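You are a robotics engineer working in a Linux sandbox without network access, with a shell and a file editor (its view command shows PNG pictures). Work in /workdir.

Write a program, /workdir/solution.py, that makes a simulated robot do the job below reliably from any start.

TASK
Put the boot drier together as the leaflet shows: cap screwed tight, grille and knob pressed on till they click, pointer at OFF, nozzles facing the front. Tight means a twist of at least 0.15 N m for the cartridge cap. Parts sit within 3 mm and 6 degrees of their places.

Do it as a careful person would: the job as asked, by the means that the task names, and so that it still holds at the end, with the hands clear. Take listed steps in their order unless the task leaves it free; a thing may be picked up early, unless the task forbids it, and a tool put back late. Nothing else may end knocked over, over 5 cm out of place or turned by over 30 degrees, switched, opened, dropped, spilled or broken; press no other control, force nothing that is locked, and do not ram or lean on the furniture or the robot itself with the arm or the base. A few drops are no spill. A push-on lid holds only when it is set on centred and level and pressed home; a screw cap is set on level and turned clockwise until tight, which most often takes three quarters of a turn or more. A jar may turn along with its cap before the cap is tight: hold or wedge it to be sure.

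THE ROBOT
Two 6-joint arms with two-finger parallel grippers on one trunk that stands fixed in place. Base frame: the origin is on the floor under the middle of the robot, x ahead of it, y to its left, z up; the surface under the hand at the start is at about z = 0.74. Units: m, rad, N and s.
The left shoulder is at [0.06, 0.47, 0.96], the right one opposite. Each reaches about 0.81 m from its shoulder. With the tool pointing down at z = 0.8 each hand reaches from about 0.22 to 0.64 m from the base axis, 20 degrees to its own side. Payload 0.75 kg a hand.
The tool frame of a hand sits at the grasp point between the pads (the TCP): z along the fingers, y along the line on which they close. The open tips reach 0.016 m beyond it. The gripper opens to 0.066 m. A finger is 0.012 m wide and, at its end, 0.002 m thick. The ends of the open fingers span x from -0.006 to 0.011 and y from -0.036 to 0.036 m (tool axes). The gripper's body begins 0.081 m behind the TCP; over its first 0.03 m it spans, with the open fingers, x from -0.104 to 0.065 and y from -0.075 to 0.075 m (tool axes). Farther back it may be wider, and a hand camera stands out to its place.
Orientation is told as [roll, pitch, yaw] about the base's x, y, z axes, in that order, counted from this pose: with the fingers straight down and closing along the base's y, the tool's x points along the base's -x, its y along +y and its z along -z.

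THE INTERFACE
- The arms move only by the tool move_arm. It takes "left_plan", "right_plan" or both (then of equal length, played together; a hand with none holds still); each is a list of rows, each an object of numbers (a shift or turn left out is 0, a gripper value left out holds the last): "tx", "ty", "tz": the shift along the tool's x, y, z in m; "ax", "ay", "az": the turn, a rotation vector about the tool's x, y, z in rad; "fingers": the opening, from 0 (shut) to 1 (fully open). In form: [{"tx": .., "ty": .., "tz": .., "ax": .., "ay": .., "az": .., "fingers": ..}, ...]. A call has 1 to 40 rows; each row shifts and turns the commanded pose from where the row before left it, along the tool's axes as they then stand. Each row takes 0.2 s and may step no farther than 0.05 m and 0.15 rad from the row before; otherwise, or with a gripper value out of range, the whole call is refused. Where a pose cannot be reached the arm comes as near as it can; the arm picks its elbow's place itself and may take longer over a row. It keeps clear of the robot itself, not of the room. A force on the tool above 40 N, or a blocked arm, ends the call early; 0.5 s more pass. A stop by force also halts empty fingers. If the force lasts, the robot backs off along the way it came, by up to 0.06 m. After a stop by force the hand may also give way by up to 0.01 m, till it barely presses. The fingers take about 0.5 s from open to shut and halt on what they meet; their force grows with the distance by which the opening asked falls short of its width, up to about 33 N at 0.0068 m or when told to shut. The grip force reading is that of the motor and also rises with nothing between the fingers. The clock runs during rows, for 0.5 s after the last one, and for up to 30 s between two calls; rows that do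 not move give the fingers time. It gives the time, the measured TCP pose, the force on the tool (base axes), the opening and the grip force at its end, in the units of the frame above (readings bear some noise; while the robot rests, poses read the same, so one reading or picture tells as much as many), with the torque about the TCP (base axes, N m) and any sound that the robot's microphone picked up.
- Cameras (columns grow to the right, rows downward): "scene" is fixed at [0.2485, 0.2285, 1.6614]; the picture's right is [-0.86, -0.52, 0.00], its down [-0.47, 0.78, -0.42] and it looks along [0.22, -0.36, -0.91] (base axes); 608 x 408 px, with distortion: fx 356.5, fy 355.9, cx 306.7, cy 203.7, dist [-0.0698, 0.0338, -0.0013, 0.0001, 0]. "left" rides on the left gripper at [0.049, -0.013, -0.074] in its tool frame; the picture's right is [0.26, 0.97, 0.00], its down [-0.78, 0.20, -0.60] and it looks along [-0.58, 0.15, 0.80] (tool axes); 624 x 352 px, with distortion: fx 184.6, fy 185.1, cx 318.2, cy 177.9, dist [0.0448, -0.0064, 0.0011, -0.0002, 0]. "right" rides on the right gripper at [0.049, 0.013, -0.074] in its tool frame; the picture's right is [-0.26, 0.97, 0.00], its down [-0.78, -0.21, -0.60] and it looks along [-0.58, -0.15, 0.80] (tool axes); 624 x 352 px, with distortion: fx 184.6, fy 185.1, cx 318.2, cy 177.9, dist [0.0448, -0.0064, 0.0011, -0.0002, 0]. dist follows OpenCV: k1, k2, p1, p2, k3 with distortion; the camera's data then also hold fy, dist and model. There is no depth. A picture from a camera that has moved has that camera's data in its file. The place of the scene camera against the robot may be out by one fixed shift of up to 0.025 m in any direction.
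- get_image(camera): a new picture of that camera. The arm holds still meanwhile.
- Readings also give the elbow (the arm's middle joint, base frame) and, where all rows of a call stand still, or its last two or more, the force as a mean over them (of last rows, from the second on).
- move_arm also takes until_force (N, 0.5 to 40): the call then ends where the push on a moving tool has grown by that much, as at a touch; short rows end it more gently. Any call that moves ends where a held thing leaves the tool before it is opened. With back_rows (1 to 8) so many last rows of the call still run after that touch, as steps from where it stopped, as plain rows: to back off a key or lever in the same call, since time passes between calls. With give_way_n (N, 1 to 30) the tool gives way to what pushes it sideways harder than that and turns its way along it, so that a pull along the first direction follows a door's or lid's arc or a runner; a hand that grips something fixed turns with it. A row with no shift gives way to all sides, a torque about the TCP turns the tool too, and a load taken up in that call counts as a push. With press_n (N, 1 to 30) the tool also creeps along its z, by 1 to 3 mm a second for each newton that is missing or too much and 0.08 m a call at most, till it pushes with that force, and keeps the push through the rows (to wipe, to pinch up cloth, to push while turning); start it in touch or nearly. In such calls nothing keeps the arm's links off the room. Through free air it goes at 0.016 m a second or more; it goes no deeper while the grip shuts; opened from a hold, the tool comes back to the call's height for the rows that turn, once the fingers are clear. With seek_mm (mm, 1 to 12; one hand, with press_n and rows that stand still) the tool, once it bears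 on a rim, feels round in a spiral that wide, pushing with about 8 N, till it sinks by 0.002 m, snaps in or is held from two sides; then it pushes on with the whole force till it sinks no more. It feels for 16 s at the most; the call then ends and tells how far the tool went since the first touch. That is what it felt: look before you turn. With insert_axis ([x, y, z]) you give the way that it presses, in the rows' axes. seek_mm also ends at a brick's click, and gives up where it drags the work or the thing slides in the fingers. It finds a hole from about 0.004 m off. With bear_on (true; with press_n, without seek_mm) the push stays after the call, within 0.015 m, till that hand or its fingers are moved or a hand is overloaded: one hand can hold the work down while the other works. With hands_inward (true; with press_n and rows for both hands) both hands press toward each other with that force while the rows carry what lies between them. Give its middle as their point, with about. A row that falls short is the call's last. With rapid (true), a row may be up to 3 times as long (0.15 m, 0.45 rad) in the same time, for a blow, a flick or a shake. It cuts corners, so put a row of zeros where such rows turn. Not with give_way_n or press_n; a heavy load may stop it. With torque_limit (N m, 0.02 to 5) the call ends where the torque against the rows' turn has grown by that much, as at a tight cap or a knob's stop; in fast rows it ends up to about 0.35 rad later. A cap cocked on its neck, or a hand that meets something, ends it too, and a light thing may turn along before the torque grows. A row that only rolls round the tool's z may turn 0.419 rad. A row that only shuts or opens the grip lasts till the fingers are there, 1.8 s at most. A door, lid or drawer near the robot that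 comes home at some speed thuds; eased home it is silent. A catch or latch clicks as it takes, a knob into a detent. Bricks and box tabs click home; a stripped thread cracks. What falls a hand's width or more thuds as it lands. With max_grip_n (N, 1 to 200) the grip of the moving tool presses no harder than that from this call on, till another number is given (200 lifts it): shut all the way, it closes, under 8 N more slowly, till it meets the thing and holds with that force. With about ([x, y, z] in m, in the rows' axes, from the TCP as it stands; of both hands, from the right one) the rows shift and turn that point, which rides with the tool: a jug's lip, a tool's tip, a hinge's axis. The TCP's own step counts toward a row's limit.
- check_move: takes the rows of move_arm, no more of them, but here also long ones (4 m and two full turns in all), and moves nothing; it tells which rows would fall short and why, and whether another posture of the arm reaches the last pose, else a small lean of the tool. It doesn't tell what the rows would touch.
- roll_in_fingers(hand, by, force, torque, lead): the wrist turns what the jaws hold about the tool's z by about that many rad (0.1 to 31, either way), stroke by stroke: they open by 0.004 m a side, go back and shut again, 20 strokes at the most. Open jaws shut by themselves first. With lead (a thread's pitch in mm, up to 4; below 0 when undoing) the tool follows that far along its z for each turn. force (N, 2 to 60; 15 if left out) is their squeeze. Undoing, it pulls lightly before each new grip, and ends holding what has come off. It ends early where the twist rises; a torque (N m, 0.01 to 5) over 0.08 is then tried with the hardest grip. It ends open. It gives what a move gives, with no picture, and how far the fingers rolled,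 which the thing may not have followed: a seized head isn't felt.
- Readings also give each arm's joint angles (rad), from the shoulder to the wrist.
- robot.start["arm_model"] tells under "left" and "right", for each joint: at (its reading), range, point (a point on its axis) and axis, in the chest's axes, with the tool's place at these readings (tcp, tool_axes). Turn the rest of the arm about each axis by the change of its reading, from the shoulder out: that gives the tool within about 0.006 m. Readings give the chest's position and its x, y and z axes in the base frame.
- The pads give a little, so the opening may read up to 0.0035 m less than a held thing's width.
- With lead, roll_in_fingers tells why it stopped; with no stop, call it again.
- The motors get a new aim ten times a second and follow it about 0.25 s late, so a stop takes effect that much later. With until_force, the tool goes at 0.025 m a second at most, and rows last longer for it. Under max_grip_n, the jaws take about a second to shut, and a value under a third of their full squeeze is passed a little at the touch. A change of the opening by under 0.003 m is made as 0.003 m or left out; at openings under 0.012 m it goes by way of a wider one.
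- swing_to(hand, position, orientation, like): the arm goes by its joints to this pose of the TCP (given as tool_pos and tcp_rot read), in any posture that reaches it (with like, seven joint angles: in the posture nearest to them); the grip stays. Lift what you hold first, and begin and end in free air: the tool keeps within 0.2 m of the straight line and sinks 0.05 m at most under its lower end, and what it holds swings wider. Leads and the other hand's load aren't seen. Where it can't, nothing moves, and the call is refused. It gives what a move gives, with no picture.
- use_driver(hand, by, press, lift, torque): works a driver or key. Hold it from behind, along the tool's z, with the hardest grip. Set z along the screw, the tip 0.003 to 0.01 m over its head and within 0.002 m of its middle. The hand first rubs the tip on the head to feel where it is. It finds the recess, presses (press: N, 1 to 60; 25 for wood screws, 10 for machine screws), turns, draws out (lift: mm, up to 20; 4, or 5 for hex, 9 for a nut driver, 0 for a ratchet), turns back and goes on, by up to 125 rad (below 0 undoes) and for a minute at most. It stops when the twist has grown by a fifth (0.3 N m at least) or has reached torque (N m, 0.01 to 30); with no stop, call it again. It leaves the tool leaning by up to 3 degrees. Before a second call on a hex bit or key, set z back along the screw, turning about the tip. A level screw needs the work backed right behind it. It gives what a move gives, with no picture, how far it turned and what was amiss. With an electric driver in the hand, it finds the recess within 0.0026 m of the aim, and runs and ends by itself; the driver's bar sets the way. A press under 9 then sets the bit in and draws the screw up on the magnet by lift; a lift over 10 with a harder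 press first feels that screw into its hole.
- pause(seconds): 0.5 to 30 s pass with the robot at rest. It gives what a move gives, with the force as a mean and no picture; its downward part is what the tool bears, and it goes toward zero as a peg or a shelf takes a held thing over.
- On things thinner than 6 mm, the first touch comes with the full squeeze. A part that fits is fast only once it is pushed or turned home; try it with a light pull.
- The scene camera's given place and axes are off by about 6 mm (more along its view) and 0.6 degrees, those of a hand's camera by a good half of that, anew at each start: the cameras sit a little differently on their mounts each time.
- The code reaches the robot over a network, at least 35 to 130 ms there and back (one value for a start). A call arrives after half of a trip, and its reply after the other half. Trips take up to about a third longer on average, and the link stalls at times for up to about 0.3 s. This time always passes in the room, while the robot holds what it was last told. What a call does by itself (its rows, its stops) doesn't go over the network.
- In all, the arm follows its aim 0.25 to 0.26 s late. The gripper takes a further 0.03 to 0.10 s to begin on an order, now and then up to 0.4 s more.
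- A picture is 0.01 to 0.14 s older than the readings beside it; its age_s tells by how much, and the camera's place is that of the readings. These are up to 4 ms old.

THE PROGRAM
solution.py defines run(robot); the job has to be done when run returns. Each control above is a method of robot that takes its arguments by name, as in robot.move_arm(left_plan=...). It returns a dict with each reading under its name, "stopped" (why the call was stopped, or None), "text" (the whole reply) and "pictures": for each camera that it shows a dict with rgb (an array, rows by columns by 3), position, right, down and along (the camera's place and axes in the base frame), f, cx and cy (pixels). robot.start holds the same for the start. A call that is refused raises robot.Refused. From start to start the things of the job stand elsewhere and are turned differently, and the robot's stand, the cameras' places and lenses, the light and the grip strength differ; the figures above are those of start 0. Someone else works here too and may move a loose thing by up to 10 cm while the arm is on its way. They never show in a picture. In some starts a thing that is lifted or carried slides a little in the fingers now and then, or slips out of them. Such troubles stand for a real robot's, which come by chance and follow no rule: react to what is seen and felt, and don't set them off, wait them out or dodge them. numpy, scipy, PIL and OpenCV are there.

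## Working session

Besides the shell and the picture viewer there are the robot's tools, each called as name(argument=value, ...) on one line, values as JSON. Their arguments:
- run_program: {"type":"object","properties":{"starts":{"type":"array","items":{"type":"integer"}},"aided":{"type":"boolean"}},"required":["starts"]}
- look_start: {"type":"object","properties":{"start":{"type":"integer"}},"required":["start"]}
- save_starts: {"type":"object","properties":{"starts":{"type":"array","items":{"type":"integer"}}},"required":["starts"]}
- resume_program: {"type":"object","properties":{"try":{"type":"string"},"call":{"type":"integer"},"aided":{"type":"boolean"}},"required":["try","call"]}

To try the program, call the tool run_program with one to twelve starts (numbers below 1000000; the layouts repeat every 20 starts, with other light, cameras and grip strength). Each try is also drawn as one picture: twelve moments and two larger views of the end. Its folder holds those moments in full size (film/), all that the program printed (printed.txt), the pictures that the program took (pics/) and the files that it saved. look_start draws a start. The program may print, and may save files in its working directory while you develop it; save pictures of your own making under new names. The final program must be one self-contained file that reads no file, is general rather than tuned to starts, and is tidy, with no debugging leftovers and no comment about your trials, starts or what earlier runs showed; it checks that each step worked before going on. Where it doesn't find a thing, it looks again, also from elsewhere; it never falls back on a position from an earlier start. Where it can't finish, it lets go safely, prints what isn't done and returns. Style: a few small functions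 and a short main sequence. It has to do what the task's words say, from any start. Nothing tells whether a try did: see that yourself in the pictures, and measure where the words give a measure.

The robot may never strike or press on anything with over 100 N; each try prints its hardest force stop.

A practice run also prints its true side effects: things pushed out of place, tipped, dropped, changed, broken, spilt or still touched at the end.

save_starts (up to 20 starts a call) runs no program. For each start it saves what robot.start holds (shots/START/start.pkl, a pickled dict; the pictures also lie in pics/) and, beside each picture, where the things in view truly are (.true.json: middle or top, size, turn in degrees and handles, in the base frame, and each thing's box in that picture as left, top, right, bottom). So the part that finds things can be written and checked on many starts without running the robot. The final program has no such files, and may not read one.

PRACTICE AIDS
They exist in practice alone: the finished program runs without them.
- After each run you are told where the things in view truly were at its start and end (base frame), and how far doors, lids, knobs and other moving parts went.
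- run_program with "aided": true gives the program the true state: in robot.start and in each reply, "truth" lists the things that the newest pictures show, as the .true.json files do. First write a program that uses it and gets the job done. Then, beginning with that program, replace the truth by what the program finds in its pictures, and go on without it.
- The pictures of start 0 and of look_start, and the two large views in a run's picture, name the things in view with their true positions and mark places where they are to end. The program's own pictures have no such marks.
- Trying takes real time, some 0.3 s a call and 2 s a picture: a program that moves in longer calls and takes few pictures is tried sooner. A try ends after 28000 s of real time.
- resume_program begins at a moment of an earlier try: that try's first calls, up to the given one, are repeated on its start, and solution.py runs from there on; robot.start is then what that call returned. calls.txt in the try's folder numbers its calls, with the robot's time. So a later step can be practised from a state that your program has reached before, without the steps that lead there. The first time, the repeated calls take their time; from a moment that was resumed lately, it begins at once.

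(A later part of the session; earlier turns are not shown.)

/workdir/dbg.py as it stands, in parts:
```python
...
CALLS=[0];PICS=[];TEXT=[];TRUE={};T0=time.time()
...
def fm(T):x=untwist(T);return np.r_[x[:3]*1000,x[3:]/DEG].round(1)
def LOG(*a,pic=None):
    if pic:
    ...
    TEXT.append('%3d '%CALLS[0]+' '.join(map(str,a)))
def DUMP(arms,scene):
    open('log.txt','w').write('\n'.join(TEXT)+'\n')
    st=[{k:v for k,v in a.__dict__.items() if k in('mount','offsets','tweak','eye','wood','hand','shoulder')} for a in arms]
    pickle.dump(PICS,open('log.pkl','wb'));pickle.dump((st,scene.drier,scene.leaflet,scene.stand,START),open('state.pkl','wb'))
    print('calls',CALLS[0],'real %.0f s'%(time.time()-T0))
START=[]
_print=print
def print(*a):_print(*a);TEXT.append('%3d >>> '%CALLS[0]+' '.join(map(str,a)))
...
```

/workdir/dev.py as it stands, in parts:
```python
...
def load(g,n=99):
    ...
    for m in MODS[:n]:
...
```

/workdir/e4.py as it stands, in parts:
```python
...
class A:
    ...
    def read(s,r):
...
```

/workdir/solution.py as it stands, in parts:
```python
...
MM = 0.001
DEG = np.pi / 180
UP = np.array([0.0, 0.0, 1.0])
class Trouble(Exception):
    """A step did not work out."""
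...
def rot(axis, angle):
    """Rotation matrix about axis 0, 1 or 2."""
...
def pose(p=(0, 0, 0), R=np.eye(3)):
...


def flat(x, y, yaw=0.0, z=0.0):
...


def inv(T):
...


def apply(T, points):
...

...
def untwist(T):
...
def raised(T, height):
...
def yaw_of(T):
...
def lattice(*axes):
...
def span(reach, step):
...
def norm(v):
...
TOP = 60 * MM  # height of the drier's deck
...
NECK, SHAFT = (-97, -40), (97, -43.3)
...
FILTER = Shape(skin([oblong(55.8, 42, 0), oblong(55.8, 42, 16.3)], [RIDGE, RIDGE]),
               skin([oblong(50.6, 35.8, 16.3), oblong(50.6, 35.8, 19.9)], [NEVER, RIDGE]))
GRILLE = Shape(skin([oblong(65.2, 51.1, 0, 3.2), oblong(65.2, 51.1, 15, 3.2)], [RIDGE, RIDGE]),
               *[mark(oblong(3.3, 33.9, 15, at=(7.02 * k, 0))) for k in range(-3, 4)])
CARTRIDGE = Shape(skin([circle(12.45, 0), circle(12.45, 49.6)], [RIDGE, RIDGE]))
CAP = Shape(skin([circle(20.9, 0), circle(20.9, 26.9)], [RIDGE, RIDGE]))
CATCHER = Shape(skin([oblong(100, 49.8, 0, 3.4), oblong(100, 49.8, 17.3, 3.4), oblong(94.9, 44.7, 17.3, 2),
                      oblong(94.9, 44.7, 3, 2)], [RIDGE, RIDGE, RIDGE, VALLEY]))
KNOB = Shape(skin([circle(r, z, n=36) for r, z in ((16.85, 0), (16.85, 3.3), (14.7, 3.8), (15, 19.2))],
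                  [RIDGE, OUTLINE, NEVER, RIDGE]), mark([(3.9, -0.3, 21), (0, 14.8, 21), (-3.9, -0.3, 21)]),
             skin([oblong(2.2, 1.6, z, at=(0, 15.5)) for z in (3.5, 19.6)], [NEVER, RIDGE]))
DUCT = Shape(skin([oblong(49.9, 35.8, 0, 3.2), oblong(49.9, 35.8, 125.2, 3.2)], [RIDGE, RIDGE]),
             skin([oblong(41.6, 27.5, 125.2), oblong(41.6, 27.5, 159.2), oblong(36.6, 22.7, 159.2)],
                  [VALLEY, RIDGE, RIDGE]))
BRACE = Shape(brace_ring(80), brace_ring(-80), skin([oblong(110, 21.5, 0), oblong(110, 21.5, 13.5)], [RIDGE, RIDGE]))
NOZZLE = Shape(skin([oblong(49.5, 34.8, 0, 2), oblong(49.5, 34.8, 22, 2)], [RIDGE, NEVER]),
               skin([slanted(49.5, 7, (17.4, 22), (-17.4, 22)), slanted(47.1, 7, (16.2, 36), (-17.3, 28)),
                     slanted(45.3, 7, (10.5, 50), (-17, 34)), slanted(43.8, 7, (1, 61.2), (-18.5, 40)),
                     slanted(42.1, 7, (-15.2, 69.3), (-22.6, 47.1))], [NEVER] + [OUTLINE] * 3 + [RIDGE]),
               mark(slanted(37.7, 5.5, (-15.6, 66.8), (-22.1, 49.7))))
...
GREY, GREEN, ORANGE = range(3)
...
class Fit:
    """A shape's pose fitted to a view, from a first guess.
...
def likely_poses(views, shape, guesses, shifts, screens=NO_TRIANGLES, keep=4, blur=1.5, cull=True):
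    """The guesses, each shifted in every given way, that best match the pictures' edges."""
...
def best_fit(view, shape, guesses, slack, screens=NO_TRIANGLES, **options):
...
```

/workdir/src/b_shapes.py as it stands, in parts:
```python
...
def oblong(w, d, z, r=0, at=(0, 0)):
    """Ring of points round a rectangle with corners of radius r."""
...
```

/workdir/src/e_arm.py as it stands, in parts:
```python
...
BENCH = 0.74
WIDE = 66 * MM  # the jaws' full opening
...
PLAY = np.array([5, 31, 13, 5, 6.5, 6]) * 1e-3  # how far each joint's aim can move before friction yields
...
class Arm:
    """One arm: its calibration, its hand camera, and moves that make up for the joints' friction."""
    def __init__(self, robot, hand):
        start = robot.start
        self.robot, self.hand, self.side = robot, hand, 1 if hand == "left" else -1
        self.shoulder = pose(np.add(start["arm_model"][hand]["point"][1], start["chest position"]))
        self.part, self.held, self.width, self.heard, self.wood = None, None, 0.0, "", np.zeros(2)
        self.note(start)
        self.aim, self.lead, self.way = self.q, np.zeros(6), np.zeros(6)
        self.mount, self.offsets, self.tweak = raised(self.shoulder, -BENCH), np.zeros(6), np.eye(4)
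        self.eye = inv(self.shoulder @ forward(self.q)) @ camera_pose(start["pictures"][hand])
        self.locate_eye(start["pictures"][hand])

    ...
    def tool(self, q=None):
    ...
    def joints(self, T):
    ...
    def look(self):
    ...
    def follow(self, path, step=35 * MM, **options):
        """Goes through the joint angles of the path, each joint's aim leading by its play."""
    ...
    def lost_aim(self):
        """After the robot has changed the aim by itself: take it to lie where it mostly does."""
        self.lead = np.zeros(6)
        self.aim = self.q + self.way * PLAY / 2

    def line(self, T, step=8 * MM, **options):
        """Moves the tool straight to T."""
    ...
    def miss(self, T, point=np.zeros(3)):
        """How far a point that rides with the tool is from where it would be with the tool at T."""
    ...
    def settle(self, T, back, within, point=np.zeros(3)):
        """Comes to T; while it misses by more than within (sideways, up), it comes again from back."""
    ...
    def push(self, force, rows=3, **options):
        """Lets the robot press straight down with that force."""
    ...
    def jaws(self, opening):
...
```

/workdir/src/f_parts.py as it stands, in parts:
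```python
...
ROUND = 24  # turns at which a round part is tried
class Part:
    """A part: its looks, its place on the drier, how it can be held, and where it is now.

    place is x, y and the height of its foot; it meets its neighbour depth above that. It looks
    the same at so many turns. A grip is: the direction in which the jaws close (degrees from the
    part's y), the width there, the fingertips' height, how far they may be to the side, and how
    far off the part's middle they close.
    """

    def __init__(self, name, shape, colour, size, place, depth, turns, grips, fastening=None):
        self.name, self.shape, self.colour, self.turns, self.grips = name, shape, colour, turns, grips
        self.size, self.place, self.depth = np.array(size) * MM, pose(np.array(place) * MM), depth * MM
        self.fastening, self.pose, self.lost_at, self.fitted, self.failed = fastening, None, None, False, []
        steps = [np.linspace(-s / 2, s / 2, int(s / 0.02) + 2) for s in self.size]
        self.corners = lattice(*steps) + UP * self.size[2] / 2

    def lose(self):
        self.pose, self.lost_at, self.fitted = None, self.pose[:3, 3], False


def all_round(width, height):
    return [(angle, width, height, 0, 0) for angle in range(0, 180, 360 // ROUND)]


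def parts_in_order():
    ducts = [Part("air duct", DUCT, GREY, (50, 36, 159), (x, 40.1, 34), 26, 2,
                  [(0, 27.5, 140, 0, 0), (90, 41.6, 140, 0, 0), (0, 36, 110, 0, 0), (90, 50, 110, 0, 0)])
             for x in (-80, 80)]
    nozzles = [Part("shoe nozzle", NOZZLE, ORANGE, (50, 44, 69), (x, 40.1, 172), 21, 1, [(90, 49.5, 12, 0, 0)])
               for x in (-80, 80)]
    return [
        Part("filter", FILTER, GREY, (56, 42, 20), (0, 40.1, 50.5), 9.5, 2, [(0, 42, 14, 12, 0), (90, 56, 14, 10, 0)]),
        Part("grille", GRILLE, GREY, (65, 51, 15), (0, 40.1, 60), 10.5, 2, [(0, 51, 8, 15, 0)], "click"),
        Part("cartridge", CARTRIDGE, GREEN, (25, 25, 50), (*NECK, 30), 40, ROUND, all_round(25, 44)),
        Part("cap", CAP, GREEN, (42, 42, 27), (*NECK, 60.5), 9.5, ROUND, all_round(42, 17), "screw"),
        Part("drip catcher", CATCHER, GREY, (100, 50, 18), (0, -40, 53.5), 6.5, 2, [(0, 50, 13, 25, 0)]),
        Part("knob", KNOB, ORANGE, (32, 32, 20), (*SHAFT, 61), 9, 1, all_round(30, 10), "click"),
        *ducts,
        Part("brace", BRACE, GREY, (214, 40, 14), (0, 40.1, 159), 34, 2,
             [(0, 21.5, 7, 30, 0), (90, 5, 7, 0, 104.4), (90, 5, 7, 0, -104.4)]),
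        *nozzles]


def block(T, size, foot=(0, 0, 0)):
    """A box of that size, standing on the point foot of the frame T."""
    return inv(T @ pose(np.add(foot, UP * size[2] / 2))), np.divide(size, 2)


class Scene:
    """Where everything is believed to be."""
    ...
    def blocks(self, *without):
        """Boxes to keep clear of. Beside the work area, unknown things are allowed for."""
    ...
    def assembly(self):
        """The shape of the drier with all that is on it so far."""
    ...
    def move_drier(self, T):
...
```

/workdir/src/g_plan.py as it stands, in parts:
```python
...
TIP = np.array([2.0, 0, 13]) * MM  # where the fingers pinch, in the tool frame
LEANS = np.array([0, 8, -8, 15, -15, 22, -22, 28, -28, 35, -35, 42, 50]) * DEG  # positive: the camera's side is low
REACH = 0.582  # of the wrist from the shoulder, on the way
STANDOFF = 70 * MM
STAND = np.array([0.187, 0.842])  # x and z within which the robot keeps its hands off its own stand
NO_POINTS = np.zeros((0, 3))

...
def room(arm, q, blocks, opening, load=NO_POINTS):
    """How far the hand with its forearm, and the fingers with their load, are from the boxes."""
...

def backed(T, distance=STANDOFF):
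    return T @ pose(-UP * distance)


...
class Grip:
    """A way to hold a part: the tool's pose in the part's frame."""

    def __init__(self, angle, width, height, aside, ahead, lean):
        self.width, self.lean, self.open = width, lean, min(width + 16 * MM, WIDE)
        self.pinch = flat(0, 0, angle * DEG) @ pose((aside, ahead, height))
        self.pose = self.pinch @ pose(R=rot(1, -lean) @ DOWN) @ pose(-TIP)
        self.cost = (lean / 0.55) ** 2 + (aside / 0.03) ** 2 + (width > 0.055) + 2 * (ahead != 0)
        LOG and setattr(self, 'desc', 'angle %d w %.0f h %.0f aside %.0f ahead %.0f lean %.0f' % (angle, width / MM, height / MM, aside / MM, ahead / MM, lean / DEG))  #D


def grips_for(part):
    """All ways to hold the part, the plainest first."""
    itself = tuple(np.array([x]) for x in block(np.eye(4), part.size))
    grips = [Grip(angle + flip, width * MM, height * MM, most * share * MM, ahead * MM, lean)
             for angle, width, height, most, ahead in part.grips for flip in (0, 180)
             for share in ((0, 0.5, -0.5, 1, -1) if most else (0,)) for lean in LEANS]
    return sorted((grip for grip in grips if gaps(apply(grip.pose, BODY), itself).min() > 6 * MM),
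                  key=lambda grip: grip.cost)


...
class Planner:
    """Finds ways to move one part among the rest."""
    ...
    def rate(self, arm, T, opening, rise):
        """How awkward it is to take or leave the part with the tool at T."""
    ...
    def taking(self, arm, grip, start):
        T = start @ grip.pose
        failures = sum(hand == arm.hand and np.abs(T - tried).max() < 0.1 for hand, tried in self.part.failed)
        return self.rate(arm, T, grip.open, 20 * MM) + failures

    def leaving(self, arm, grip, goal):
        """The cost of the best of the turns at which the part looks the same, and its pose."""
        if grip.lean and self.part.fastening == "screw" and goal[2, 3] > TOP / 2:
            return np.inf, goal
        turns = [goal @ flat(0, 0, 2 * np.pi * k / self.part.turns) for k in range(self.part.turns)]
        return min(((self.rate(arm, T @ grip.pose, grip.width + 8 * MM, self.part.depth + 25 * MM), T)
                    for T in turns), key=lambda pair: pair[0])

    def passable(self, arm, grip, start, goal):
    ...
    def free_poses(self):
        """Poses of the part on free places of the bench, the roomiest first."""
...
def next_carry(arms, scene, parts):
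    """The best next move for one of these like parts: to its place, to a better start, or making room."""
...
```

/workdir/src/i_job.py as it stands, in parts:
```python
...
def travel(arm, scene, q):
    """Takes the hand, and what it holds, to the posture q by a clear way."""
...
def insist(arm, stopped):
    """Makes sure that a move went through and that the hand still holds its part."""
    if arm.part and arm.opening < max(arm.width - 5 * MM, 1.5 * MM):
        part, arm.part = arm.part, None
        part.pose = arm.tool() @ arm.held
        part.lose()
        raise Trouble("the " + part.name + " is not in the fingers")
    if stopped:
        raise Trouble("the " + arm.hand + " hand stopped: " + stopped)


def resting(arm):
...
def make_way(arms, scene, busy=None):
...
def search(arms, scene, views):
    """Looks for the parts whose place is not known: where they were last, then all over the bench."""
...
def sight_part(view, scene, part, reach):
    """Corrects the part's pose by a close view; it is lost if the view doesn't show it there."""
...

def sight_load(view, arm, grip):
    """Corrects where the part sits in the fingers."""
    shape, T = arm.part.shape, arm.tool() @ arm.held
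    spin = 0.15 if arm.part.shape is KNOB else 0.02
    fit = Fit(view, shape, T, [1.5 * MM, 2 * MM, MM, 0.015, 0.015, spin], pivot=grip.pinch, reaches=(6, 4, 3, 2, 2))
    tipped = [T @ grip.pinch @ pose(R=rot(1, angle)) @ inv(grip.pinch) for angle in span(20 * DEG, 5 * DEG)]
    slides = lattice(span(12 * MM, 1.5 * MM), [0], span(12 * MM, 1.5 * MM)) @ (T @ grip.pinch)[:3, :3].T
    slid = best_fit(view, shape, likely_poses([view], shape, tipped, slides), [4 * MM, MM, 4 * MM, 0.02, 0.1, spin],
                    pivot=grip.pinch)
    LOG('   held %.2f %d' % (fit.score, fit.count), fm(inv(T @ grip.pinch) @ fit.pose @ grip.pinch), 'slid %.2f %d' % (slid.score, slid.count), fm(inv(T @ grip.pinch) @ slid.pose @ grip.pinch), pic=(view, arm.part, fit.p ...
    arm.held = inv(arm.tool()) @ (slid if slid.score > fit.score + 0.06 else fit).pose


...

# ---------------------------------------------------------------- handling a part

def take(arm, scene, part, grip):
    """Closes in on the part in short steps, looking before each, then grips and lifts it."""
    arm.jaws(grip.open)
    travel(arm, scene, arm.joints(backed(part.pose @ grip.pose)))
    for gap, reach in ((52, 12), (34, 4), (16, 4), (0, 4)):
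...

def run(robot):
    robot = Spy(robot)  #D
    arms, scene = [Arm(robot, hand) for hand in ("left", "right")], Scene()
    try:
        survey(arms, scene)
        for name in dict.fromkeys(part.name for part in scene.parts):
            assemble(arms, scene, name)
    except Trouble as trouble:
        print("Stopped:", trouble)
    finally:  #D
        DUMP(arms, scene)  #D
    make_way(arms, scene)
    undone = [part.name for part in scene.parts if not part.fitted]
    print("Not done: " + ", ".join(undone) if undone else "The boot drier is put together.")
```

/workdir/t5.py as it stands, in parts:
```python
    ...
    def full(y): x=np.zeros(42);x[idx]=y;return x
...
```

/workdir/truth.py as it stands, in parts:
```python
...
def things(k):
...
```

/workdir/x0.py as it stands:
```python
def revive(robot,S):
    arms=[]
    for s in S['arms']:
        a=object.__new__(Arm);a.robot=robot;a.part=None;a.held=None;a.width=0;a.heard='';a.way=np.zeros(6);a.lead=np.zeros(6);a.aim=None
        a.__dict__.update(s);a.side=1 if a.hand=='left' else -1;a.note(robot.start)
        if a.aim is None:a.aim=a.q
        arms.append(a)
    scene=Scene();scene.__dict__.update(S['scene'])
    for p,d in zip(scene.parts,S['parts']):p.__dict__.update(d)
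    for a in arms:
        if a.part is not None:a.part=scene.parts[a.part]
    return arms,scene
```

resume_program(try="017_start44", call=190)

```text
start 44: the program ran to its end; ended at 519 s after 17 calls; force stops 0; side effects: none; picture: runs/018_start44/film.png
truly, at the start (base frame, m): boot drier base middle [0.415, 0.015, 0.775], turned -90.0 degrees; pleated air filter middle [0.552, 0.066, 0.75], turned 164.0 degrees; scent cartridge middle [0.289, 0.215, 0.765], turned -141.0 degrees; drip catcher middle [0.37, -0.237, 0.749], turned -71.0 degrees; air duct middle [0.55, 0.242, 0.819], turned -83.0 degrees; shoe nozzle middle [0.473, 0.215, 0.774], turned 166.0 degrees; air duct middle [0.518, -0.25, 0.819], turned 171.0 degrees; shoe nozzle middle [0.525, -0.167, 0.774], turned 148.0 degrees; duct brace middle [0.264, 0.034, 0.747], turned -86.0 degrees; filter grille middle [0.37, 0.253, 0.747], turned -100.0 degrees; cartridge cap middle [0.458, 0.295, 0.753], turned -92.0 degrees; timer knob middle [0.269, -0.192, 0.75], turned -173.0 degrees; red polish tin middle [0.285, -0.365, 0.748], turned -90.0 degrees; suede brush middle [0.368, -0.365, 0.749], turned -90.0 degrees; spare laces middle [0.445, -0.365, 0.748], turned -90.0 degrees; white lace strap middle [0.335, 0.387, 0.757], turned -90.0 degrees
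truly, at the end (base frame, m): boot drier base middle [0.414, 0.015, 0.775], turned -90.0 degrees; pleated air filter middle [0.455, 0.015, 0.799], turned 90.0 degrees; scent cartridge middle [0.374, 0.111, 0.795], turned 121.0 degrees; drip catcher middle [0.375, 0.015, 0.802], turned 90.0 degrees; air duct middle [0.55, 0.242, 0.819], turned -83.0 degrees; shoe nozzle middle [0.473, 0.215, 0.774], turned 166.0 degrees; air duct middle [0.518, -0.25, 0.819], turned 171.0 degrees; shoe nozzle middle [0.525, -0.167, 0.774], turned 148.0 degrees; duct brace middle [0.264, 0.034, 0.747], turned -86.0 degrees; filter grille middle [0.454, 0.015, 0.808], turned 90.0 degrees; cartridge cap middle [0.374, 0.112, 0.819], turned 39.0 degrees; timer knob middle [0.371, -0.082, 0.811], turned -95.0 degrees; suede brush middle [0.368, -0.365, 0.749], turned -90.0 degrees; spare laces middle [0.445, -0.365, 0.748], turned -90.0 degrees; leaflet middle [0.684, 0.015, 0.88], turned -90.0 degrees; suede eraser middle [0.522, -0.365, 0.748], turned -90.0 degrees
truly, parts that move: tongue of the washed left trainer turns from 0 (shut) to 50 (open) degrees: -0 at the start, -0 to -0 on the way, -0 at the end; brown box left front ear turns from 90 (shut) to 0 (open) degrees: -0 at the start, -0 to -0 on the way, -0 at the end
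calls 17 real 336 s
  1    drier 0.84 1151 [ 1.6  0.3  1.4 -0.5 -0.1  0.3]
  1    after 0.84 130 [ 0.6 -0.4 -0.2  0.5 -0.3 -4.9] other 0.87 130 [ 0.7 -0.3 -0.4  1.  -0.7 -5.2] #0
  3     settle [-6.2  0.7 16.7]
  4     settle [ 0.5  0.9 -0.9]
  5     settle [ 1.6 -0.3 -1.2]
  6     settle [-1.3 -0.2 -0.4]
  8 0.0301 [-0.12, 0.08, 0.09]
  9 turn 62.24616424448666 [-0.49, 0.28, -0.17] [7.5, 10.6, 0.9]
 10    drier 0.82 1223 [ 1.4  0.4  1.4 -0.3 -0.2  0.2]
 10    after 0.76 162 [ 0.6 -0.1 -0.4  0.6 -0.1 -4.9] other 0.77 162 [ 0.6 -0.1 -0.6  1.  -0.3 -5.2] #1
 11 turn 64.60618058330175 [-0.35, 0.2, -0.28] [6.2, 8.2, -0.4]
 12    drier 0.81 1295 [ 1.4  0.3  1.3 -0.3 -0.1  0.2]
 12    after 0.72 159 [ 0.6 -0.  -0.3  0.5  0.1 -2.3] other 0.79 161 [ 0.6 -0.  -0.5  0.8 -0.1 -5. ] #2
 13 turn 66.22048148000756 [-0.25, 0.33, -0.52] [6.7, 6.8, -2.1]
 14    drier 0.81 1313 [ 1.3  0.4  1.3 -0.4 -0.2  0.2]
 14    after 0.78 161 [ 0.6 -0.1 -0.2  0.5 -0.1 -5. ] other 0.78 161 [ 0.6 -0.1 -0.4  0.7 -0.2 -5.1] #3
 17    drier 0.83 1199 [ 1.4  1.   0.9 -0.3 -0.2  0.3]
 17    after 0.83 110 [ 0.5 -0.7  0.3  0.4 -0.3 -5.2] other 0.83 110 [ 0.6 -0.7  0.5  0.7 -0.7 -5.5] #4
 17 >>> calls 17 real 336 s
```

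```bash
cd /workdir && cp -r src src_v1 && python3 - <<'E'
import re
def sub(f,a,b):
    s=open(f).read();assert s.count(a)==1,(f,a,s.count(a));open(f,'w').write(s.replace(a,b))
f='src/f_parts.py'
sub(f,'''    the same at so many turns. A grip is: the direction in which the jaws close (degrees from the
    part's y), the width there, the fingertips' height, how far they may be to the side, and how
    far off the part's middle they close.
''','''    the same at so many turns. A grip is: the direction in which the jaws close (degrees from the
    part's y), the width there, and the places of the fingertips (to the side, ahead, up).
''')
sub(f,'''def all_round(width, height):
    return [(angle, width, height, 0, 0) for angle in range(0, 180, 360 // ROUND)]
''','''def across(angle, width, height, aside=0):
    """A grip whose fingertips may be up to aside from the part's middle."""
    return [(angle, width, [(x, 0, height) for x in np.unique(np.linspace(-aside, aside, 5))])]


def all_round(width, *place):
    return [(angle, width, [place]) for angle in range(0, 180, 360 // ROUND)]
''')
s=open(f).read();a=s.index('def parts_in_order');b=s.index('def block(')
s=s[:a]+'''def parts_in_order():
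    ducts = [Part("air duct", DUCT, GREY, (50, 36, 159), (x, 40.1, 34), 26, 2,
                  across(0, 27.5, 140) + across(90, 41.6, 140) + across(0, 36, 110) + across(90, 50, 110))
             for x in (-80, 80)]
    nozzles = [Part("shoe nozzle", NOZZLE, ORANGE, (50, 44, 69), (x, 40.1, 172), 21, 1, across(90, 49.5, 12))
               for x in (-80, 80)]
    return [
        Part("filter", FILTER, GREY, (56, 42, 20), (0, 40.1, 50), 10, 2, across(0, 42, 14, 12) + across(90, 56, 14, 10)),
        Part("grille", GRILLE, GREY, (65, 51, 15), (0, 40.1, 60.3), 10.2, 2, across(0, 51, 8, 15), "click"),
        Part("cartridge", CARTRIDGE, GREEN, (25, 25, 50), (*NECK, 30), 40, ROUND, all_round(25, 0, 0, 44)),
        Part("cap", CAP, GREEN, (42, 42, 27), (*NECK, 60.5), 9.5, ROUND, all_round(42, -2, 0, 17), "screw"),
        Part("drip catcher", CATCHER, GREY, (100, 50, 18), (0, -40, 53.5), 6.5, 2, across(0, 50, 13, 25)),
        Part("knob", KNOB, ORANGE, (32, 32, 20), (*SHAFT, 61), 9, 1, all_round(31.5, 0, 0, 10), "click"),
        *ducts,
        Part("brace", BRACE, GREY, (214, 40, 14), (0, 40.1, 159), 34, 2,
             across(0, 21.5, 7, 30) + [(90, 5, [(0, 104.4, 7), (0, -104.4, 7)])]),
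        *nozzles]


'''+s[b:]
open(f,'w').write(s)
f='src/g_plan.py'
sub(f,'''    def __init__(self, angle, width, height, aside, ahead, lean):
        self.width, self.lean, self.open = width, lean, min(width + 16 * MM, WIDE)
        self.pinch = flat(0, 0, angle * DEG) @ pose((aside, ahead, height))
''','''    def __init__(self, angle, width, place, lean):
        aside, ahead, height = place
        self.width, self.lean, self.open = width, lean, min(width + 16 * MM, WIDE)
        self.pinch = flat(0, 0, angle * DEG) @ pose(place)
''')
sub(f,'''    grips = [Grip(angle + flip, width * MM, height * MM, most * share * MM, ahead * MM, lean)
             for angle, width, height, most, ahead in part.grips for flip in (0, 180)
             for share in ((0, 0.5, -0.5, 1, -1) if most else (0,)) for lean in LEANS]
''','''    grips = [Grip(angle + flip, width * MM, np.multiply(place, MM), lean)
             for angle, width, places in part.grips for flip in (0, 180) for place in places for lean in LEANS]
''')
sub(f,'''        if grip.lean and self.part.fastening == "screw" and goal[2, 3] > TOP / 2:
            return np.inf, goal
        turns = [goal @ flat(0, 0, 2 * np.pi * k / self.part.turns) for k in range(self.part.turns)]
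        return min(((self.rate(arm, T @ grip.pose, grip.width + 8 * MM, self.part.depth + 25 * MM), T)
                    for T in turns), key=lambda pair: pair[0])
''','''        screwing = self.part.fastening == "screw" and on_drier(goal)
        if screwing and grip.lean:
            return np.inf, goal
        rated = []
        for k in range(self.part.turns):
            T = goal @ flat(0, 0, 2 * np.pi * k / self.part.turns)
            rated.append((max(self.rate(arm, T @ flat(0, 0, turn) @ grip.pose, grip.width + 8 * MM, self.part.depth + 25 * MM)
                              for turn in span(STROKE / 2 * screwing, STROKE / 4)), T))
        return min(rated, key=lambda pair: pair[0])
''')
sub(f,'''STANDOFF = 70 * MM
''','''STANDOFF = 70 * MM
STROKE = 180 * DEG  # of the wrist, in screwing
''')
sub(f,'''def backed(T, distance=STANDOFF):''','''def on_drier(T):
    return T[2, 3] > TOP / 4


def backed(T, distance=STANDOFF):''')
sub(f,'''        failures = sum(hand == arm.hand and np.abs(T - tried).max() < 0.1 for hand, tried in self.part.failed)
''','''        failures = sum(hand == arm.hand and norm(untwist(inv(tried) @ T) * [5, 5, 5, 1, 1, 1]) < 0.12
                       for hand, tried in self.part.failed)
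''')
f='src/e_arm.py'
sub(f,'''        """After the robot has changed the aim by itself: take it to lie where it mostly does."""
        self.lead = np.zeros(6)
        self.aim = self.q + self.way * PLAY / 2
''','''        """Reckons the aim anew after the robot has changed it by itself."""
        if "now the measured one" in self.reply["text"]:
            self.aim = self.q
        else:
            self.aim, self.lead = self.q + self.way * PLAY / 2, np.zeros(6)
''')
sub(f,'''        self.part, self.held, self.width, self.heard, self.wood = None, None, 0.0, "", np.zeros(2)
''','''        self.part, self.grip, self.held, self.heard, self.wood = None, None, None, "", np.zeros(2)
''')
f='src/i_job.py'
s=open(f).read().replace('arm.width','arm.grip.width');a=s.index('def sight_load');b=s.index('def run(robot)')
s=s[:a]+'''def sight_load(view, arm):
    """Corrects where the part sits in the fingers."""
    shape, T, pinch = arm.part.shape, arm.tool() @ arm.held, arm.grip.pinch
    spin = 0.15 if shape is KNOB else 0.02
    fit = Fit(view, shape, T, [1.5 * MM, 2 * MM, MM, 0.015, 0.015, spin], pivot=pinch, reaches=(6, 4, 3, 2, 2))
    tipped = [T @ pinch @ pose(R=rot(1, angle)) @ inv(pinch) for angle in span(20 * DEG, 5 * DEG)]
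    slides = lattice(span(12 * MM, 1.5 * MM), [0], span(12 * MM, 1.5 * MM)) @ (T @ pinch)[:3, :3].T
    slid = best_fit(view, shape, likely_poses([view], shape, tipped, slides), [4 * MM, MM, 4 * MM, 0.02, 0.1, spin],
                    pivot=pinch)
    LOG('   held %.2f %d' % (fit.score, fit.count), fm(inv(T @ pinch) @ fit.pose @ pinch), 'slid %.2f %d' % (slid.score, slid.count), fm(inv(T @ pinch) @ slid.pose @ pinch), '!SLID' * (slid.score > fit.score + 0.06), pic=(view, arm.part, fit.pose, 'held'))  #D
    arm.held = inv(arm.tool()) @ (slid if slid.score > fit.score + 0.06 else fit).pose


def sight_drier(view, scene, part, T):
    """The drier's pose by a close view, most exact at the place of the part, which is now at T."""
    about, shape = pose(part.place[:3, 3] + UP * part.depth), scene.assembly()
    screens = np.concatenate([apply(T, part.shape.triangles), scene.screens(part, fitted=False)])
    guesses = likely_poses([view], shape, [scene.drier], lattice(*[span(4 * MM, MM)] * 3), screens, blur=1.0)
    fit = best_fit(view, shape, [scene.drier] + guesses, [2 * MM] * 3 + [0.008] * 3, screens, pivot=about)
    LOG('   drier %.2f %d' % (fit.score, fit.count), fm(inv(scene.drier @ about) @ fit.pose @ about))  #D
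    if fit.score < 0.5 and fit.count > 60:
        guesses = [scene.drier @ flat(0, 0, yaw) for yaw in span(12 * DEG, 2 * DEG)]
        likely = likely_poses([view], shape, guesses, lattice(span(0.1, 3 * MM), span(0.1, 3 * MM), [0]), screens)
        moved = best_fit(view, shape, likely, [0.01, 0.01, 2 * MM, 0.008, 0.008, 0.1], screens, pivot=about)
        LOG('   !drier moved? %.2f %d' % (moved.score, moved.count), fm(inv(scene.drier) @ moved.pose))  #D
        if moved.score > fit.score + 0.15:
            fit = moved
            scene.move_drier(flat(*fit.pose[:2, 3], yaw_of(fit.pose)))
    return fit.pose


def offset_from_place(view, scene, part):
    """Finds a part near its place on the drier; gives its shifts and turns from that place."""
    home = sight_drier(view, scene, part, part.pose) @ part.place
    screens, shifts = scene.screens(part), lattice(*[span(6 * MM, 1.5 * MM)] * 2, span(part.depth + 2 * MM, 2 * MM))
    spin = 0.1 if part.turns < ROUND else 1e-3
    fit = Fit(view, part.shape, home, [MM] * 3 + [0.015, 0.015, spin], screens)
    other = best_fit(view, part.shape, likely_poses([view], part.shape, [home], shifts, screens) + [home],
                     [4 * MM] * 3 + [0.1, 0.1, spin], screens, reaches=(6, 4, 3, 2, 2))
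    LOG('   after %.2f %d' % (fit.score, fit.count), fm(inv(home) @ fit.pose), 'other %.2f %d' % (other.score, other.count), fm(inv(home) @ other.pose), pic=(view, part, fit.pose, 'after'))  #D
    fit = other if other.score > fit.score + 0.1 else fit
    part.pose = fit.pose
    return untwist(inv(home) @ fit.pose) if fit.score > 0.4 else np.full(6, np.inf)


def in_place(arm, scene, part, high=0.0, turn=4.5 * DEG):
    """Whether the part is in its place, or at most high above it; in doubt it looks again from farther off."""
    for again in (False, True):
        if again:
            arm.line(raised(arm.tool(), 25 * MM))
        off = offset_from_place(arm.look(), scene, part)
        if norm(off[:2]) < 3 * MM and off[2] < 2.5 * MM + high and norm(off[3:5]) < 4.5 * DEG and abs(off[5]) < turn:
            return True
    return False


# ---------------------------------------------------------------- handling a part

def take(arm, scene, part, grip):
    """Closes in on the part in short steps, looking before each, then grips and lifts it."""
    arm.jaws(grip.open)
    travel(arm, scene, arm.joints(backed(part.pose @ grip.pose)))
    for gap, reach in ((52, 12), (34, 4), (16, 4), (0, 4)):
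        sight_part(arm.look(), scene, part, reach * MM)
        T = backed(part.pose @ grip.pose, gap * MM)
        insist(arm, arm.line(T) if gap else arm.settle(T, backed(T, 10 * MM), (2.5 * MM, 2 * MM), TIP))
        LOG('   at', gap, arm.miss(T) * 1000)  #D
    if norm(arm.miss(T, TIP)) > 6 * MM:
        raise Trouble("the hand doesn't get to the " + part.name)
    arm.jaws(0)
    LOG('   shut %.1f of %.1f' % (arm.opening / MM, grip.width / MM))  #D
    if not -4.5 * MM < arm.opening - grip.width < 3 * MM:
        arm.jaws(grip.open)
        part.lose()
        raise Trouble("the fingers missed the " + part.name)
    pinch = apply(inv(part.pose @ grip.pinch), apply(arm.tool(), TIP))
    centred = pose((part.pose @ grip.pinch)[:3, 1] * pinch[1]) @ part.pose
    arm.part, arm.grip, arm.held = part, grip, inv(arm.tool()) @ centred
    insist(arm, arm.line(raised(arm.tool(), 20 * MM + part.depth * on_drier(part.pose))))


def let_go(arm):
    """Opens the fingers a little and draws them back."""
    part, arm.part = arm.part, None
    part.pose = arm.tool() @ arm.held
    arm.jaws(arm.grip.width + 12 * MM)
    arm.line(backed(arm.tool()))


def height(arm, seat):
    """How far the part's foot is above where it would be with the tool at seat."""
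    return arm.miss(seat, arm.held[:3, 3])[2]


def lower(arm, seat):
    """Lowers the part till it is down or bears on something."""
    for _ in range(2):
        if height(arm, seat) > 1.2 * MM:
            arm.line(raised(seat, -1.5 * MM), 4 * MM)
            insist(arm, None)
            LOG('   lower %.1f' % (height(arm, seat) / MM), arm.reply[arm.hand + '_wrist_force'])  #D


def set_down(arm, scene, goal):
    """Stands the part on the bench."""
    part = arm.part
    travel(arm, scene, arm.joints(raised(goal, 25 * MM) @ inv(arm.held)))
    sight_load(arm.look(), arm)
    T = goal @ inv(arm.held)
    insist(arm, arm.settle(raised(T, 6 * MM), raised(T, 16 * MM), (4 * MM, 3 * MM)))
    lower(arm, T)
    let_go(arm)
    part.pose = flat(*part.pose[:2, 3], yaw_of(part.pose))
    sight_part(arm.look(), scene, part, 12 * MM)


def insert(arm, scene, place):
    """Brings the part over its place and feels it in; gives the tool's pose with the part home."""
    part = arm.part
    clear = part.depth + (12 * MM if part.fastening == "screw" else 0)
    travel(arm, scene, arm.joints(raised(scene.drier @ place, clear + 25 * MM) @ inv(arm.held)))
    for attempt in range(5):
        view = arm.look()
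        sight_load(view, arm)
        seat = sight_drier(view, scene, part, arm.tool() @ arm.held) @ place @ inv(arm.held)
        if attempt:
            rim = raised(seat, part.depth)
            insist(arm, arm.settle(raised(rim, 3 * MM), raised(rim, 12 * MM), (0.8 * MM, 4 * MM), arm.held[:3, 3]))
            arm.line(raised(rim, -6 * MM), 3 * MM)
            LOG('   dip', arm.miss(rim, arm.held[:3, 3]) * 1000, arm.reply[arm.hand + '_wrist_force'])  #D
            if height(arm, rim) > -2.5 * MM:
                arm.push(8, seek_mm=4)
                LOG('   seek', arm.miss(rim, arm.held[:3, 3]) * 1000)  #D
            insist(arm, None)
            if height(arm, rim) < -2.5 * MM:
                if part.fastening != "screw":
                    lower(arm, seat)
                if part.fastening or height(arm, seat) < 3 * MM:
                    return seat
        insist(arm, arm.line(raised(seat, clear + 11 * MM)))
    raise Trouble("the " + part.name + " doesn't go in")


def clicked(arm):
    return "snap" in arm.heard or "click" in arm.heard


def click_home(arm, part):
    """Presses on the part's top with the fingertips, harder each time, till it clicks."""
    clear = arm.tool()
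    T = pose(apply(part.pose, UP * (part.size[2] + 8 * MM)) - apply(clear, TIP)) @ clear
    arm.jaws(0.45 * arm.grip.width)
    insist(arm, arm.settle(T, raised(T, 10 * MM), (1.5 * MM, 3 * MM), TIP))
    for force in (14, 22, 30, 30):
        if not clicked(arm):
            arm.push(force, 6)
            LOG('   press', force, arm.miss(T, TIP) * 1000, arm.reply[arm.hand + '_wrist_force'], arm.heard)  #D
    if not clicked(arm):
        arm.line(raised(arm.tool(), -12 * MM), 2 * MM)
        LOG('   !shove', arm.miss(T, TIP) * 1000, arm.reply[arm.hand + '_wrist_force'], arm.heard)  #D
    arm.push(2)
    LOG('   eased', arm.miss(T, TIP) * 1000, arm.reply[arm.hand + '_wrist_force'], arm.heard)  #D
    arm.line(clear)
    arm.jaws(WIDE)


def screw_tight(arm, seat):
    """Turns the cap clockwise, stroke by stroke; tells whether it stood up to the twist twice in a row."""
    axis = (seat @ arm.held)[:2, 3]
    start, stroke, stops = pose((*axis, seat[2, 3]), seat[:3, :3] @ rot(2, -STROKE / 2)), STROKE / 2, 0
    for _ in range(10):
        before = arm.q[5]
        stopped = arm.follow([arm.q + np.eye(6)[5] * stroke], 14 * MM, torque_limit=TWIST)
        LOG('   stroke %.2f' % (arm.q[5] - before), arm.miss(start) * 1000, arm.reply[arm.hand + '_torque'], arm.reply[arm.hand + '_wrist_force'], '%.1f' % (arm.opening / MM))  #D
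        stops = stops + 1 if stopped else 0
        if stops > 1 and arm.q[5] - before < 0.5:
            return True
        arm.jaws(arm.grip.width + 14 * MM)
        arm.follow([arm.joints(raised(start, 10 * MM))])
        arm.settle(start, raised(start, 10 * MM), (1.2 * MM, 3 * MM))
        arm.jaws(0)
        insist(arm, None)
        stroke = STROKE
    return False


def fit_part(arm, scene, goal):
    """Puts the held part in its place, fastens it, and checks it."""
    part, arm.heard = arm.part, ""
    part.place = inv(scene.drier) @ goal
    seat = insert(arm, scene, part.place)
    fast = screw_tight(arm, seat) if part.fastening == "screw" else True
    let_go(arm)
    part.pose = scene.drier @ part.place
    if part.fastening == "click" and not clicked(arm):
        if not in_place(arm, scene, part, high=part.depth - 5 * MM, turn=2.5 * DEG):
            raise Trouble("the " + part.name + " doesn't sit right for pressing")
        click_home(arm, part)
        fast = clicked(arm)
    if not in_place(arm, scene, part):
        raise Trouble("the " + part.name + " is not in its place")
    if not fast:
        raise Trouble("the " + part.name + " is not fast")
    part.pose, part.fitted = scene.drier @ part.place, True


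def put_aside(arm, scene):
    """Stands the held part on a free place of the bench."""
    arm.line(raised(arm.tool(), arm.part.depth + 20 * MM))
    planner, here = Planner([arm], scene, arm.part), arm.tool() @ arm.held
    for spot in planner.free_poses():
        cost, goal = planner.leaving(arm, arm.grip, spot)
        if cost < 3 and planner.passable(arm, arm.grip, raised(here, -20 * MM), goal):
            return set_down(arm, scene, goal)
    arm.push(4)
    let_go(arm)


def recover(arms, scene):
    """After trouble: puts down what is held, lifts the hands clear, and looks for what is lost."""
    for arm in arms:
        if arm.part:
            put_aside(arm, scene)
        if min(room(arm, arm.q, scene.blocks(), arm.opening)) < 20 * MM:
            arm.line(backed(arm.tool(), 50 * MM))
    search(arms, scene, [])


def assemble(arms, scene, name):
    """Fits the parts of that name."""
    for _ in range(10):
        parts = [part for part in scene.parts if part.name == name and not part.fitted]
        if not parts:
            return
        if any(part.pose is None for part in parts):
            raise Trouble("the " + name + " is not to be found")
        SNAP(arms, scene)  #D
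        carry = next_carry(arms, scene, parts)
        arm, part, attempt = carry.arm, carry.part, carry.part.pose @ carry.grip.pose
        LOG(part.name, arm.hand, carry.grip.desc, 'cost %.1f' % carry.cost, 'to', np.r_[carry.goal[:3, 3] * 1000, yaw_of(carry.goal) / DEG])  #D
        try:
            make_way(arms, scene, arm)
            take(arm, scene, part, carry.grip)
            if on_drier(carry.goal):
                twin = min(parts, key=lambda twin: norm(apply(scene.drier, twin.place[:3, 3]) - carry.goal[:3, 3]))
                twin.place = part.place
                fit_part(arm, scene, carry.goal)
            else:
                set_down(arm, scene, carry.goal)
        except Trouble as trouble:
            print("Trying again:", trouble)
            part.failed.append((arm.hand, attempt))
            SNAP(arms, scene)  #D
            recover(arms, scene)
    raise Trouble("the " + name + " could not be fitted")


'''+s[b:]
s=s.replace("# ---------------------------------------------------------------- handling a part\n\n","# ---------------------------------------------------------------- handling a part\n\nTWIST = 0.25  # N m; the cap is tight from 0.15 on\n\n\n")
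s=s.replace('''        print("Stopped:", trouble)
    finally:  #D
        DUMP(arms, scene)  #D
    make_way(arms, scene)
''','''        print("Stopped:", trouble)
    finally:  #D
        DUMP(arms, scene)  #D
    make_way(arms, scene)
''')
open(f,'w').write(s)
sub('dbg.py','START=[]\n','''START=[];SNAPS={}
def SNAP(arms,scene):
    A=[{k:v for k,v in a.__dict__.items() if k not in('robot','reply','part','grip')} for a in arms]
    for a,d in zip(arms,A):d['part']=a.part and scene.parts.index(a.part);d['gripd']=a.grip and dict(a.grip.__dict__)
    SNAPS[CALLS[0]]=pickle.loads(pickle.dumps(dict(arms=A,scene={k:v for k,v in scene.__dict__.items() if k!='parts'},parts=[{k:getattr(p,k) for k in('pose','place','fitted','lost_at','failed')} for p in scene.parts])))
''')
sub('dbg.py',"    print('calls'","    pickle.dump(SNAPS,open('snap.pkl','wb'))\n    print('calls'")
sub('x0.py',"        arms.append(a)\n","        a.grip=object.__new__(Grip);a.grip.__dict__.update(s.get('gripd') or {})\n        arms.append(a)\n")
E
python3 dev.py 9 dbg.py && python3 -m pyflakes solution.py 2>&1 | head; cat t9.py
```

```text
python3.13: No module named pyflakes
from dev import *
load(globals(),7)
import truth
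class FR:
    def __init__(s,k):s.start=pickle.load(open(f'shots/{k}/start.pkl','rb'))
Arm.locate_eye=lambda s,p:None
KEY={'filter':'pleated air filter','grille':'filter grille','cartridge':'scent cartridge','cap':'cartridge cap','drip catcher':'drip catcher','knob':'timer knob','air duct':'air duct','brace':'duct brace','shoe nozzle':'shoe nozzle'}
def setup(k):
    r=FR(k);arms=[Arm(r,h) for h in('left','right')];T=truth.things(k);b=[t for t in T if t['name']=='boot drier base'][0]
    B=flat(*b['centre'][:2],b['yaw']*DEG)
    for a in arms:a.mount=inv(B)@a.mount
    P=lambda t,y=0:inv(B)@flat(*t['centre'][:2],(t['yaw']+y)*DEG)
    sc=Scene();sc.surveyed=True;lf=[t for t in T if t['name']=='leaflet']
    used=[]
    for p in sc.parts:
        c=sorted([t for t in T if t['name']==KEY[p.name] and t not in used],key=lambda t:-t['centre'][1])
        if c:p.pose=P(c[0],17 if p.name=='knob' else 0);used.append(c[0])
    sc.leaflet=P(lf[0])@flat(0,-0.0825) if lf else flat(0,max([0.14]+[p.pose[1,3]+0.045 for p in sc.others() if abs(p.pose[0,3])<0.22]))
    return arms,sc

def show(c): return '%s%+3d%s%s %3.1f'%(c.arm.hand[0],round(c.grip.lean/DEG),'*' if c.grip.aside else ' ','x' if c.grip.angle%180==90 else ' ',c.cost) if c.arm else 'NONE      '
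if __name__=='__main__':
  for k in map(int,sys.argv[1:]) if sys.argv[1:] else range(20):
    arms,sc=setup(k);s='%2d '%k;t=time.time();more=''
    for p in sc.parts:
        if p.pose is None:s+='   ---    | ';p.pose=p.place;continue
        p.found=p.pose[:3,3];pl=Planner(arms,sc,p);c=pl.direct(p.pose,p.place);s+=show(c)+'| '
        if c.cost>2.5:
            t1=time.time();c2=pl.stopover(p.pose,p.place,c.cost);more+='\n       %s via %s %s %.1fs'%(p.name,show(c2),c2.arm and c2.goal[:2,3],time.time()-t1)
        p.pose=p.place
    print(s,'%.1f'%(time.time()-t),more,flush=True)
```

```bash
cd /workdir && cat > t9.py <<'E'
from dev import *
load(globals(),9)
import truth
class FR:
    def __init__(s,k):s.start=pickle.load(open(f'shots/{k}/start.pkl','rb'))
Arm.locate_eye=lambda s,p:None
KEY={'filter':'pleated air filter','grille':'filter grille','cartridge':'scent cartridge','cap':'cartridge cap','drip catcher':'drip catcher','knob':'timer knob','air duct':'air duct','brace':'duct brace','shoe nozzle':'shoe nozzle'}
def setup(k):
    r=FR(k);arms=[Arm(r,h) for h in('left','right')];T=truth.things(k);b=[t for t in T if t['name']=='boot drier base'][0]
    B=flat(*b['centre'][:2],b['yaw']*DEG)
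    for a in arms:a.mount=inv(B)@a.mount;a.q=resting(a)
    P=lambda t,y=0:inv(B)@flat(*t['centre'][:2],(t['yaw']+y)*DEG)
    sc=Scene();lf=[t for t in T if t['name']=='leaflet']
    front=np.mean([apply(arm.mount@inv(arm.shoulder),[0.165,0,BENCH]) for arm in arms],0)
    sc.stand=flat(*front[:2],np.arctan2(*(arms[1].mount-arms[0].mount)[1::-1,3]))
    used=[]
    for p in sc.parts:
        c=sorted([t for t in T if t['name']==KEY[p.name] and t not in used],key=lambda t:-t['centre'][1])
        if c:p.pose=P(c[0],17 if p.name=='knob' else 0);used.append(c[0])
    sc.leaflet=P(lf[0])@flat(0,-0.0825) if lf else flat(0,0.19)
    return arms,sc
def show(c): return '%s %s%+d%s%s%s %.1f'%(c.part.name[:4].strip() if ' ' not in c.part.name else c.part.name.split()[1][:4],c.arm.hand[0],round(c.grip.lean/DEG),'*'*(abs(c.grip.pinch[:2,3]).max()>0.003),'' if on_drier(c.goal) else ' VIA','',c.cost)
if __name__=='__main__':
  for k in map(int,sys.argv[1:]) if sys.argv[1:] else range(20):
    arms,sc=setup(k);s='%2d '%k;t=time.time()
    for p in sc.parts:
        if p.pose is None:s+='(no %s) '%p.name;p.pose=p.place;p.fitted=True
    for name in dict.fromkeys(p.name for p in sc.parts):
        for _ in range(6):
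            parts=[p for p in sc.parts if p.name==name and not p.fitted]
            if not parts:break
            try:c=next_carry(arms,sc,parts)
            except Trouble:
                s+='NONE %s | '%name
                for p in parts:p.pose=p.place;p.fitted=True
                break
            if c.cost>1.5 or not on_drier(c.goal):s+=show(c)+' | '
            c.part.pose=c.goal
            if on_drier(c.goal):
                twin=min(parts,key=lambda tw:norm(tw.place[:3,3]-c.goal[:3,3]));twin.place=c.part.place;c.part.place=c.goal;c.part.fitted=True
    print(s,'%.0fs'%(time.time()-t),flush=True)
E
(timeout 550 python3 t9.py 0 1 2 3 4 5 6 7 8 9 > o1.txt 2>&1 & timeout 550 python3 t9.py 10 11 12 13 14 15 16 17 18 19 > o2.txt 2>&1; wait; cat o1.txt o2.txt)
```

```text
Traceback (most recent call last):
  File "/workdir/t9.py", line 37, in <module>
    if c.cost>1.5 or not on_drier(c.goal):s+=show(c)+' | '
                                             ~~~~^^^
  File "/workdir/t9.py", line 22, in show
    def show(c): return '%s %s%+d%s%s%s %.1f'%(c.part.name[:4].strip() if ' ' not in c.part.name else c.part.name.split()[1][:4],c.arm.hand[0],round(c.grip.lean/DEG),'*'*(abs(c.grip.pinch[:2,3]).max()>0.003),'' if on_drier(c.goal) else ' VIA','',c.cost)
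                                                                                                                                                                      ~~~^^~~~~~~~~~~~~~~~~~~~~~~~~~~~~~~~~~~~~
TypeError: can't multiply sequence by non-int of type 'numpy.bool'
Traceback (most recent call last):
  File "/workdir/t9.py", line 37, in <module>
    if c.cost>1.5 or not on_drier(c.goal):s+=show(c)+' | '
                                             ~~~~^^^
  File "/workdir/t9.py", line 22, in show
    def show(c): return '%s %s%+d%s%s%s %.1f'%(c.part.name[:4].strip() if ' ' not in c.part.name else c.part.name.split()[1][:4],c.arm.hand[0],round(c.grip.lean/DEG),'*'*(abs(c.grip.pinch[:2,3]).max()>0.003),'' if on_drier(c.goal) else ' VIA','',c.cost)
                                                                                                                                                                      ~~~^^~~~~~~~~~~~~~~~~~~~~~~~~~~~~~~~~~~~~
TypeError: can't multiply sequence by non-int of type 'numpy.bool'
```

```bash
cd /workdir && sed -i "s/'\*'\*(abs(c.grip.pinch\[:2,3\]).max()>0.003)/'*'*int(abs(c.grip.pinch[:2,3]).max()>0.003)/" t9.py && (OMP_NUM_THREADS=1 timeout 550 python3 t9.py 0 1 2 3 4 5 6 7 8 9 > o1.txt 2>&1 & OMP_NUM_THREADS=1 timeout 550 python3 t9.py 10 11 12 13 14 15 16 17 18 19 > o2.txt 2>&1; wait; cat o1.txt o2.txt)
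```

```text
 0 filt l-8* VIA 0.6 | gril l-22* 2.1 | cap l-15 VIA 0.4 | brac r+22* 2.5 |  20s
 1 (no cartridge) filt l+0* 3.0 | gril l+0* 1.5 | brac l-8* VIA 3.0 |  10s
 2 filt l+15* 2.6 | brac r+0* VIA 3.0 |  17s
 3 filt l-15* 1.7 | NONE grille | brac r+22* 2.1 |  7s
 4 nozz r+8 VIA 0.4 |  21s
 5 brac l+22 1.6 |  7s
 6 brac l+0* VIA 3.2 |  11s
 7 gril l+0 VIA 0.5 | duct l+35 1.7 | nozz l-15 VIA 3.4 | nozz l-35 1.7 |  21s
 8 filt l-15* 1.5 | brac r+8* VIA 4.0 |  8s
 9 duct l+42 1.9 | brac l+22 1.6 | nozz r+15 VIA 2.1 | nozz r-35 1.7 |  16s
10 brac l+0* VIA 2.7 | nozz r+22 2.0 |  9s
11 duct r+50 3.0 |  16s
12 brac l+0* VIA 2.9 |  9s
13 NONE filter |  64s
14 NONE filter | brac r-8* VIA 3.0 | nozz l+0 VIA 0.6 |  42s
15 gril l-15 VIA 1.0 | nozz l+0 VIA 2.3 | nozz l-35 1.5 |  36s
16 brac r+8* VIA 2.9 |  10s
17 filt l-8 VIA 0.6 | gril l+28* 1.9 | cap l-8 VIA 0.2 | brac r-22* 1.7 | nozz r+22 2.0 |  12s
18 brac l+0* VIA 3.2 | NONE shoe nozzle |  10s
19 NONE filter | gril l+35* 2.0 | cart l+35 1.7 | brac r+0 VIA 2.6 | brac r-35* 2.3 |  12s
```

```bash
cd /workdir && cat > t24.py <<'E'
from t9 import *
np.set_printoptions(precision=0)
ims=[]
for k,name in ((3,'grille'),(13,'filter'),(14,'filter'),(18,'shoe nozzle'),(19,'filter')):
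    arms,sc=setup(k);T=truth.things(k)
    print(k,'leaflet',sc.leaflet[:2,3]*1000,any(t['name']=='leaflet' for t in T),'shoulders',[a.mount[:2,3]*1000 for a in arms])
    im=np.full((330,420,3),255,np.uint8);px=lambda p:np.rint(np.c_[210+p[:,0]*500,190-p[:,1]*500]).astype(np.int32)
    cv2.polylines(im,[px(oblong(.27,.16,0))],True,(0,0,0));cv2.polylines(im,[px(apply(sc.leaflet,oblong(.42,.1,0,at=(0,.05))))],True,(0,150,0))
    cv2.polylines(im,[px(apply(sc.stand,oblong(2,.1,0,at=(0,-.05))))],True,(150,0,0))
    for p in sc.parts:
        cv2.polylines(im,[px(apply(p.pose,oblong(*p.size[:2],0)))],True,(0,0,255) if p.name==name else (90,90,90));cv2.putText(im,p.name.split()[-1][:4],tuple(px(p.pose[None,:3,3])[0].tolist()),0,0.35,(0,0,0))
        if p.name==name:print('   ',p.pose[:2,3]*1000,round(yaw_of(p.pose)/DEG))
    cv2.putText(im,str(k),(4,14),0,0.5,(0,0,0));ims.append(im)
ims.append(ims[0]*0)
cv2.imwrite('v/a.png',np.vstack([np.hstack(ims[:3]),np.hstack(ims[3:])]))
E
python3 t24.py
```

```text
3 leaflet [  0. 190.] False shoulders [array([-468., -368.]), array([ 472., -368.])]
    [-194.  -71.] -13
13 leaflet [  9. 176.] True shoulders [array([-496., -366.]), array([ 444., -366.])]
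    [-245. -142.] 14
14 leaflet [ -8. 146.] True shoulders [array([-499., -350.]), array([ 440., -317.])]
    [-240. -174.] 14
18 leaflet [  0. 190.] False shoulders [array([-472., -323.]), array([ 468., -356.])]
    [-190.   71.] -55
    [180. -29.] 8
19 leaflet [  0. 190.] False shoulders [array([-501., -398.]), array([ 438., -431.])]
    [-188. -172.] -3
```

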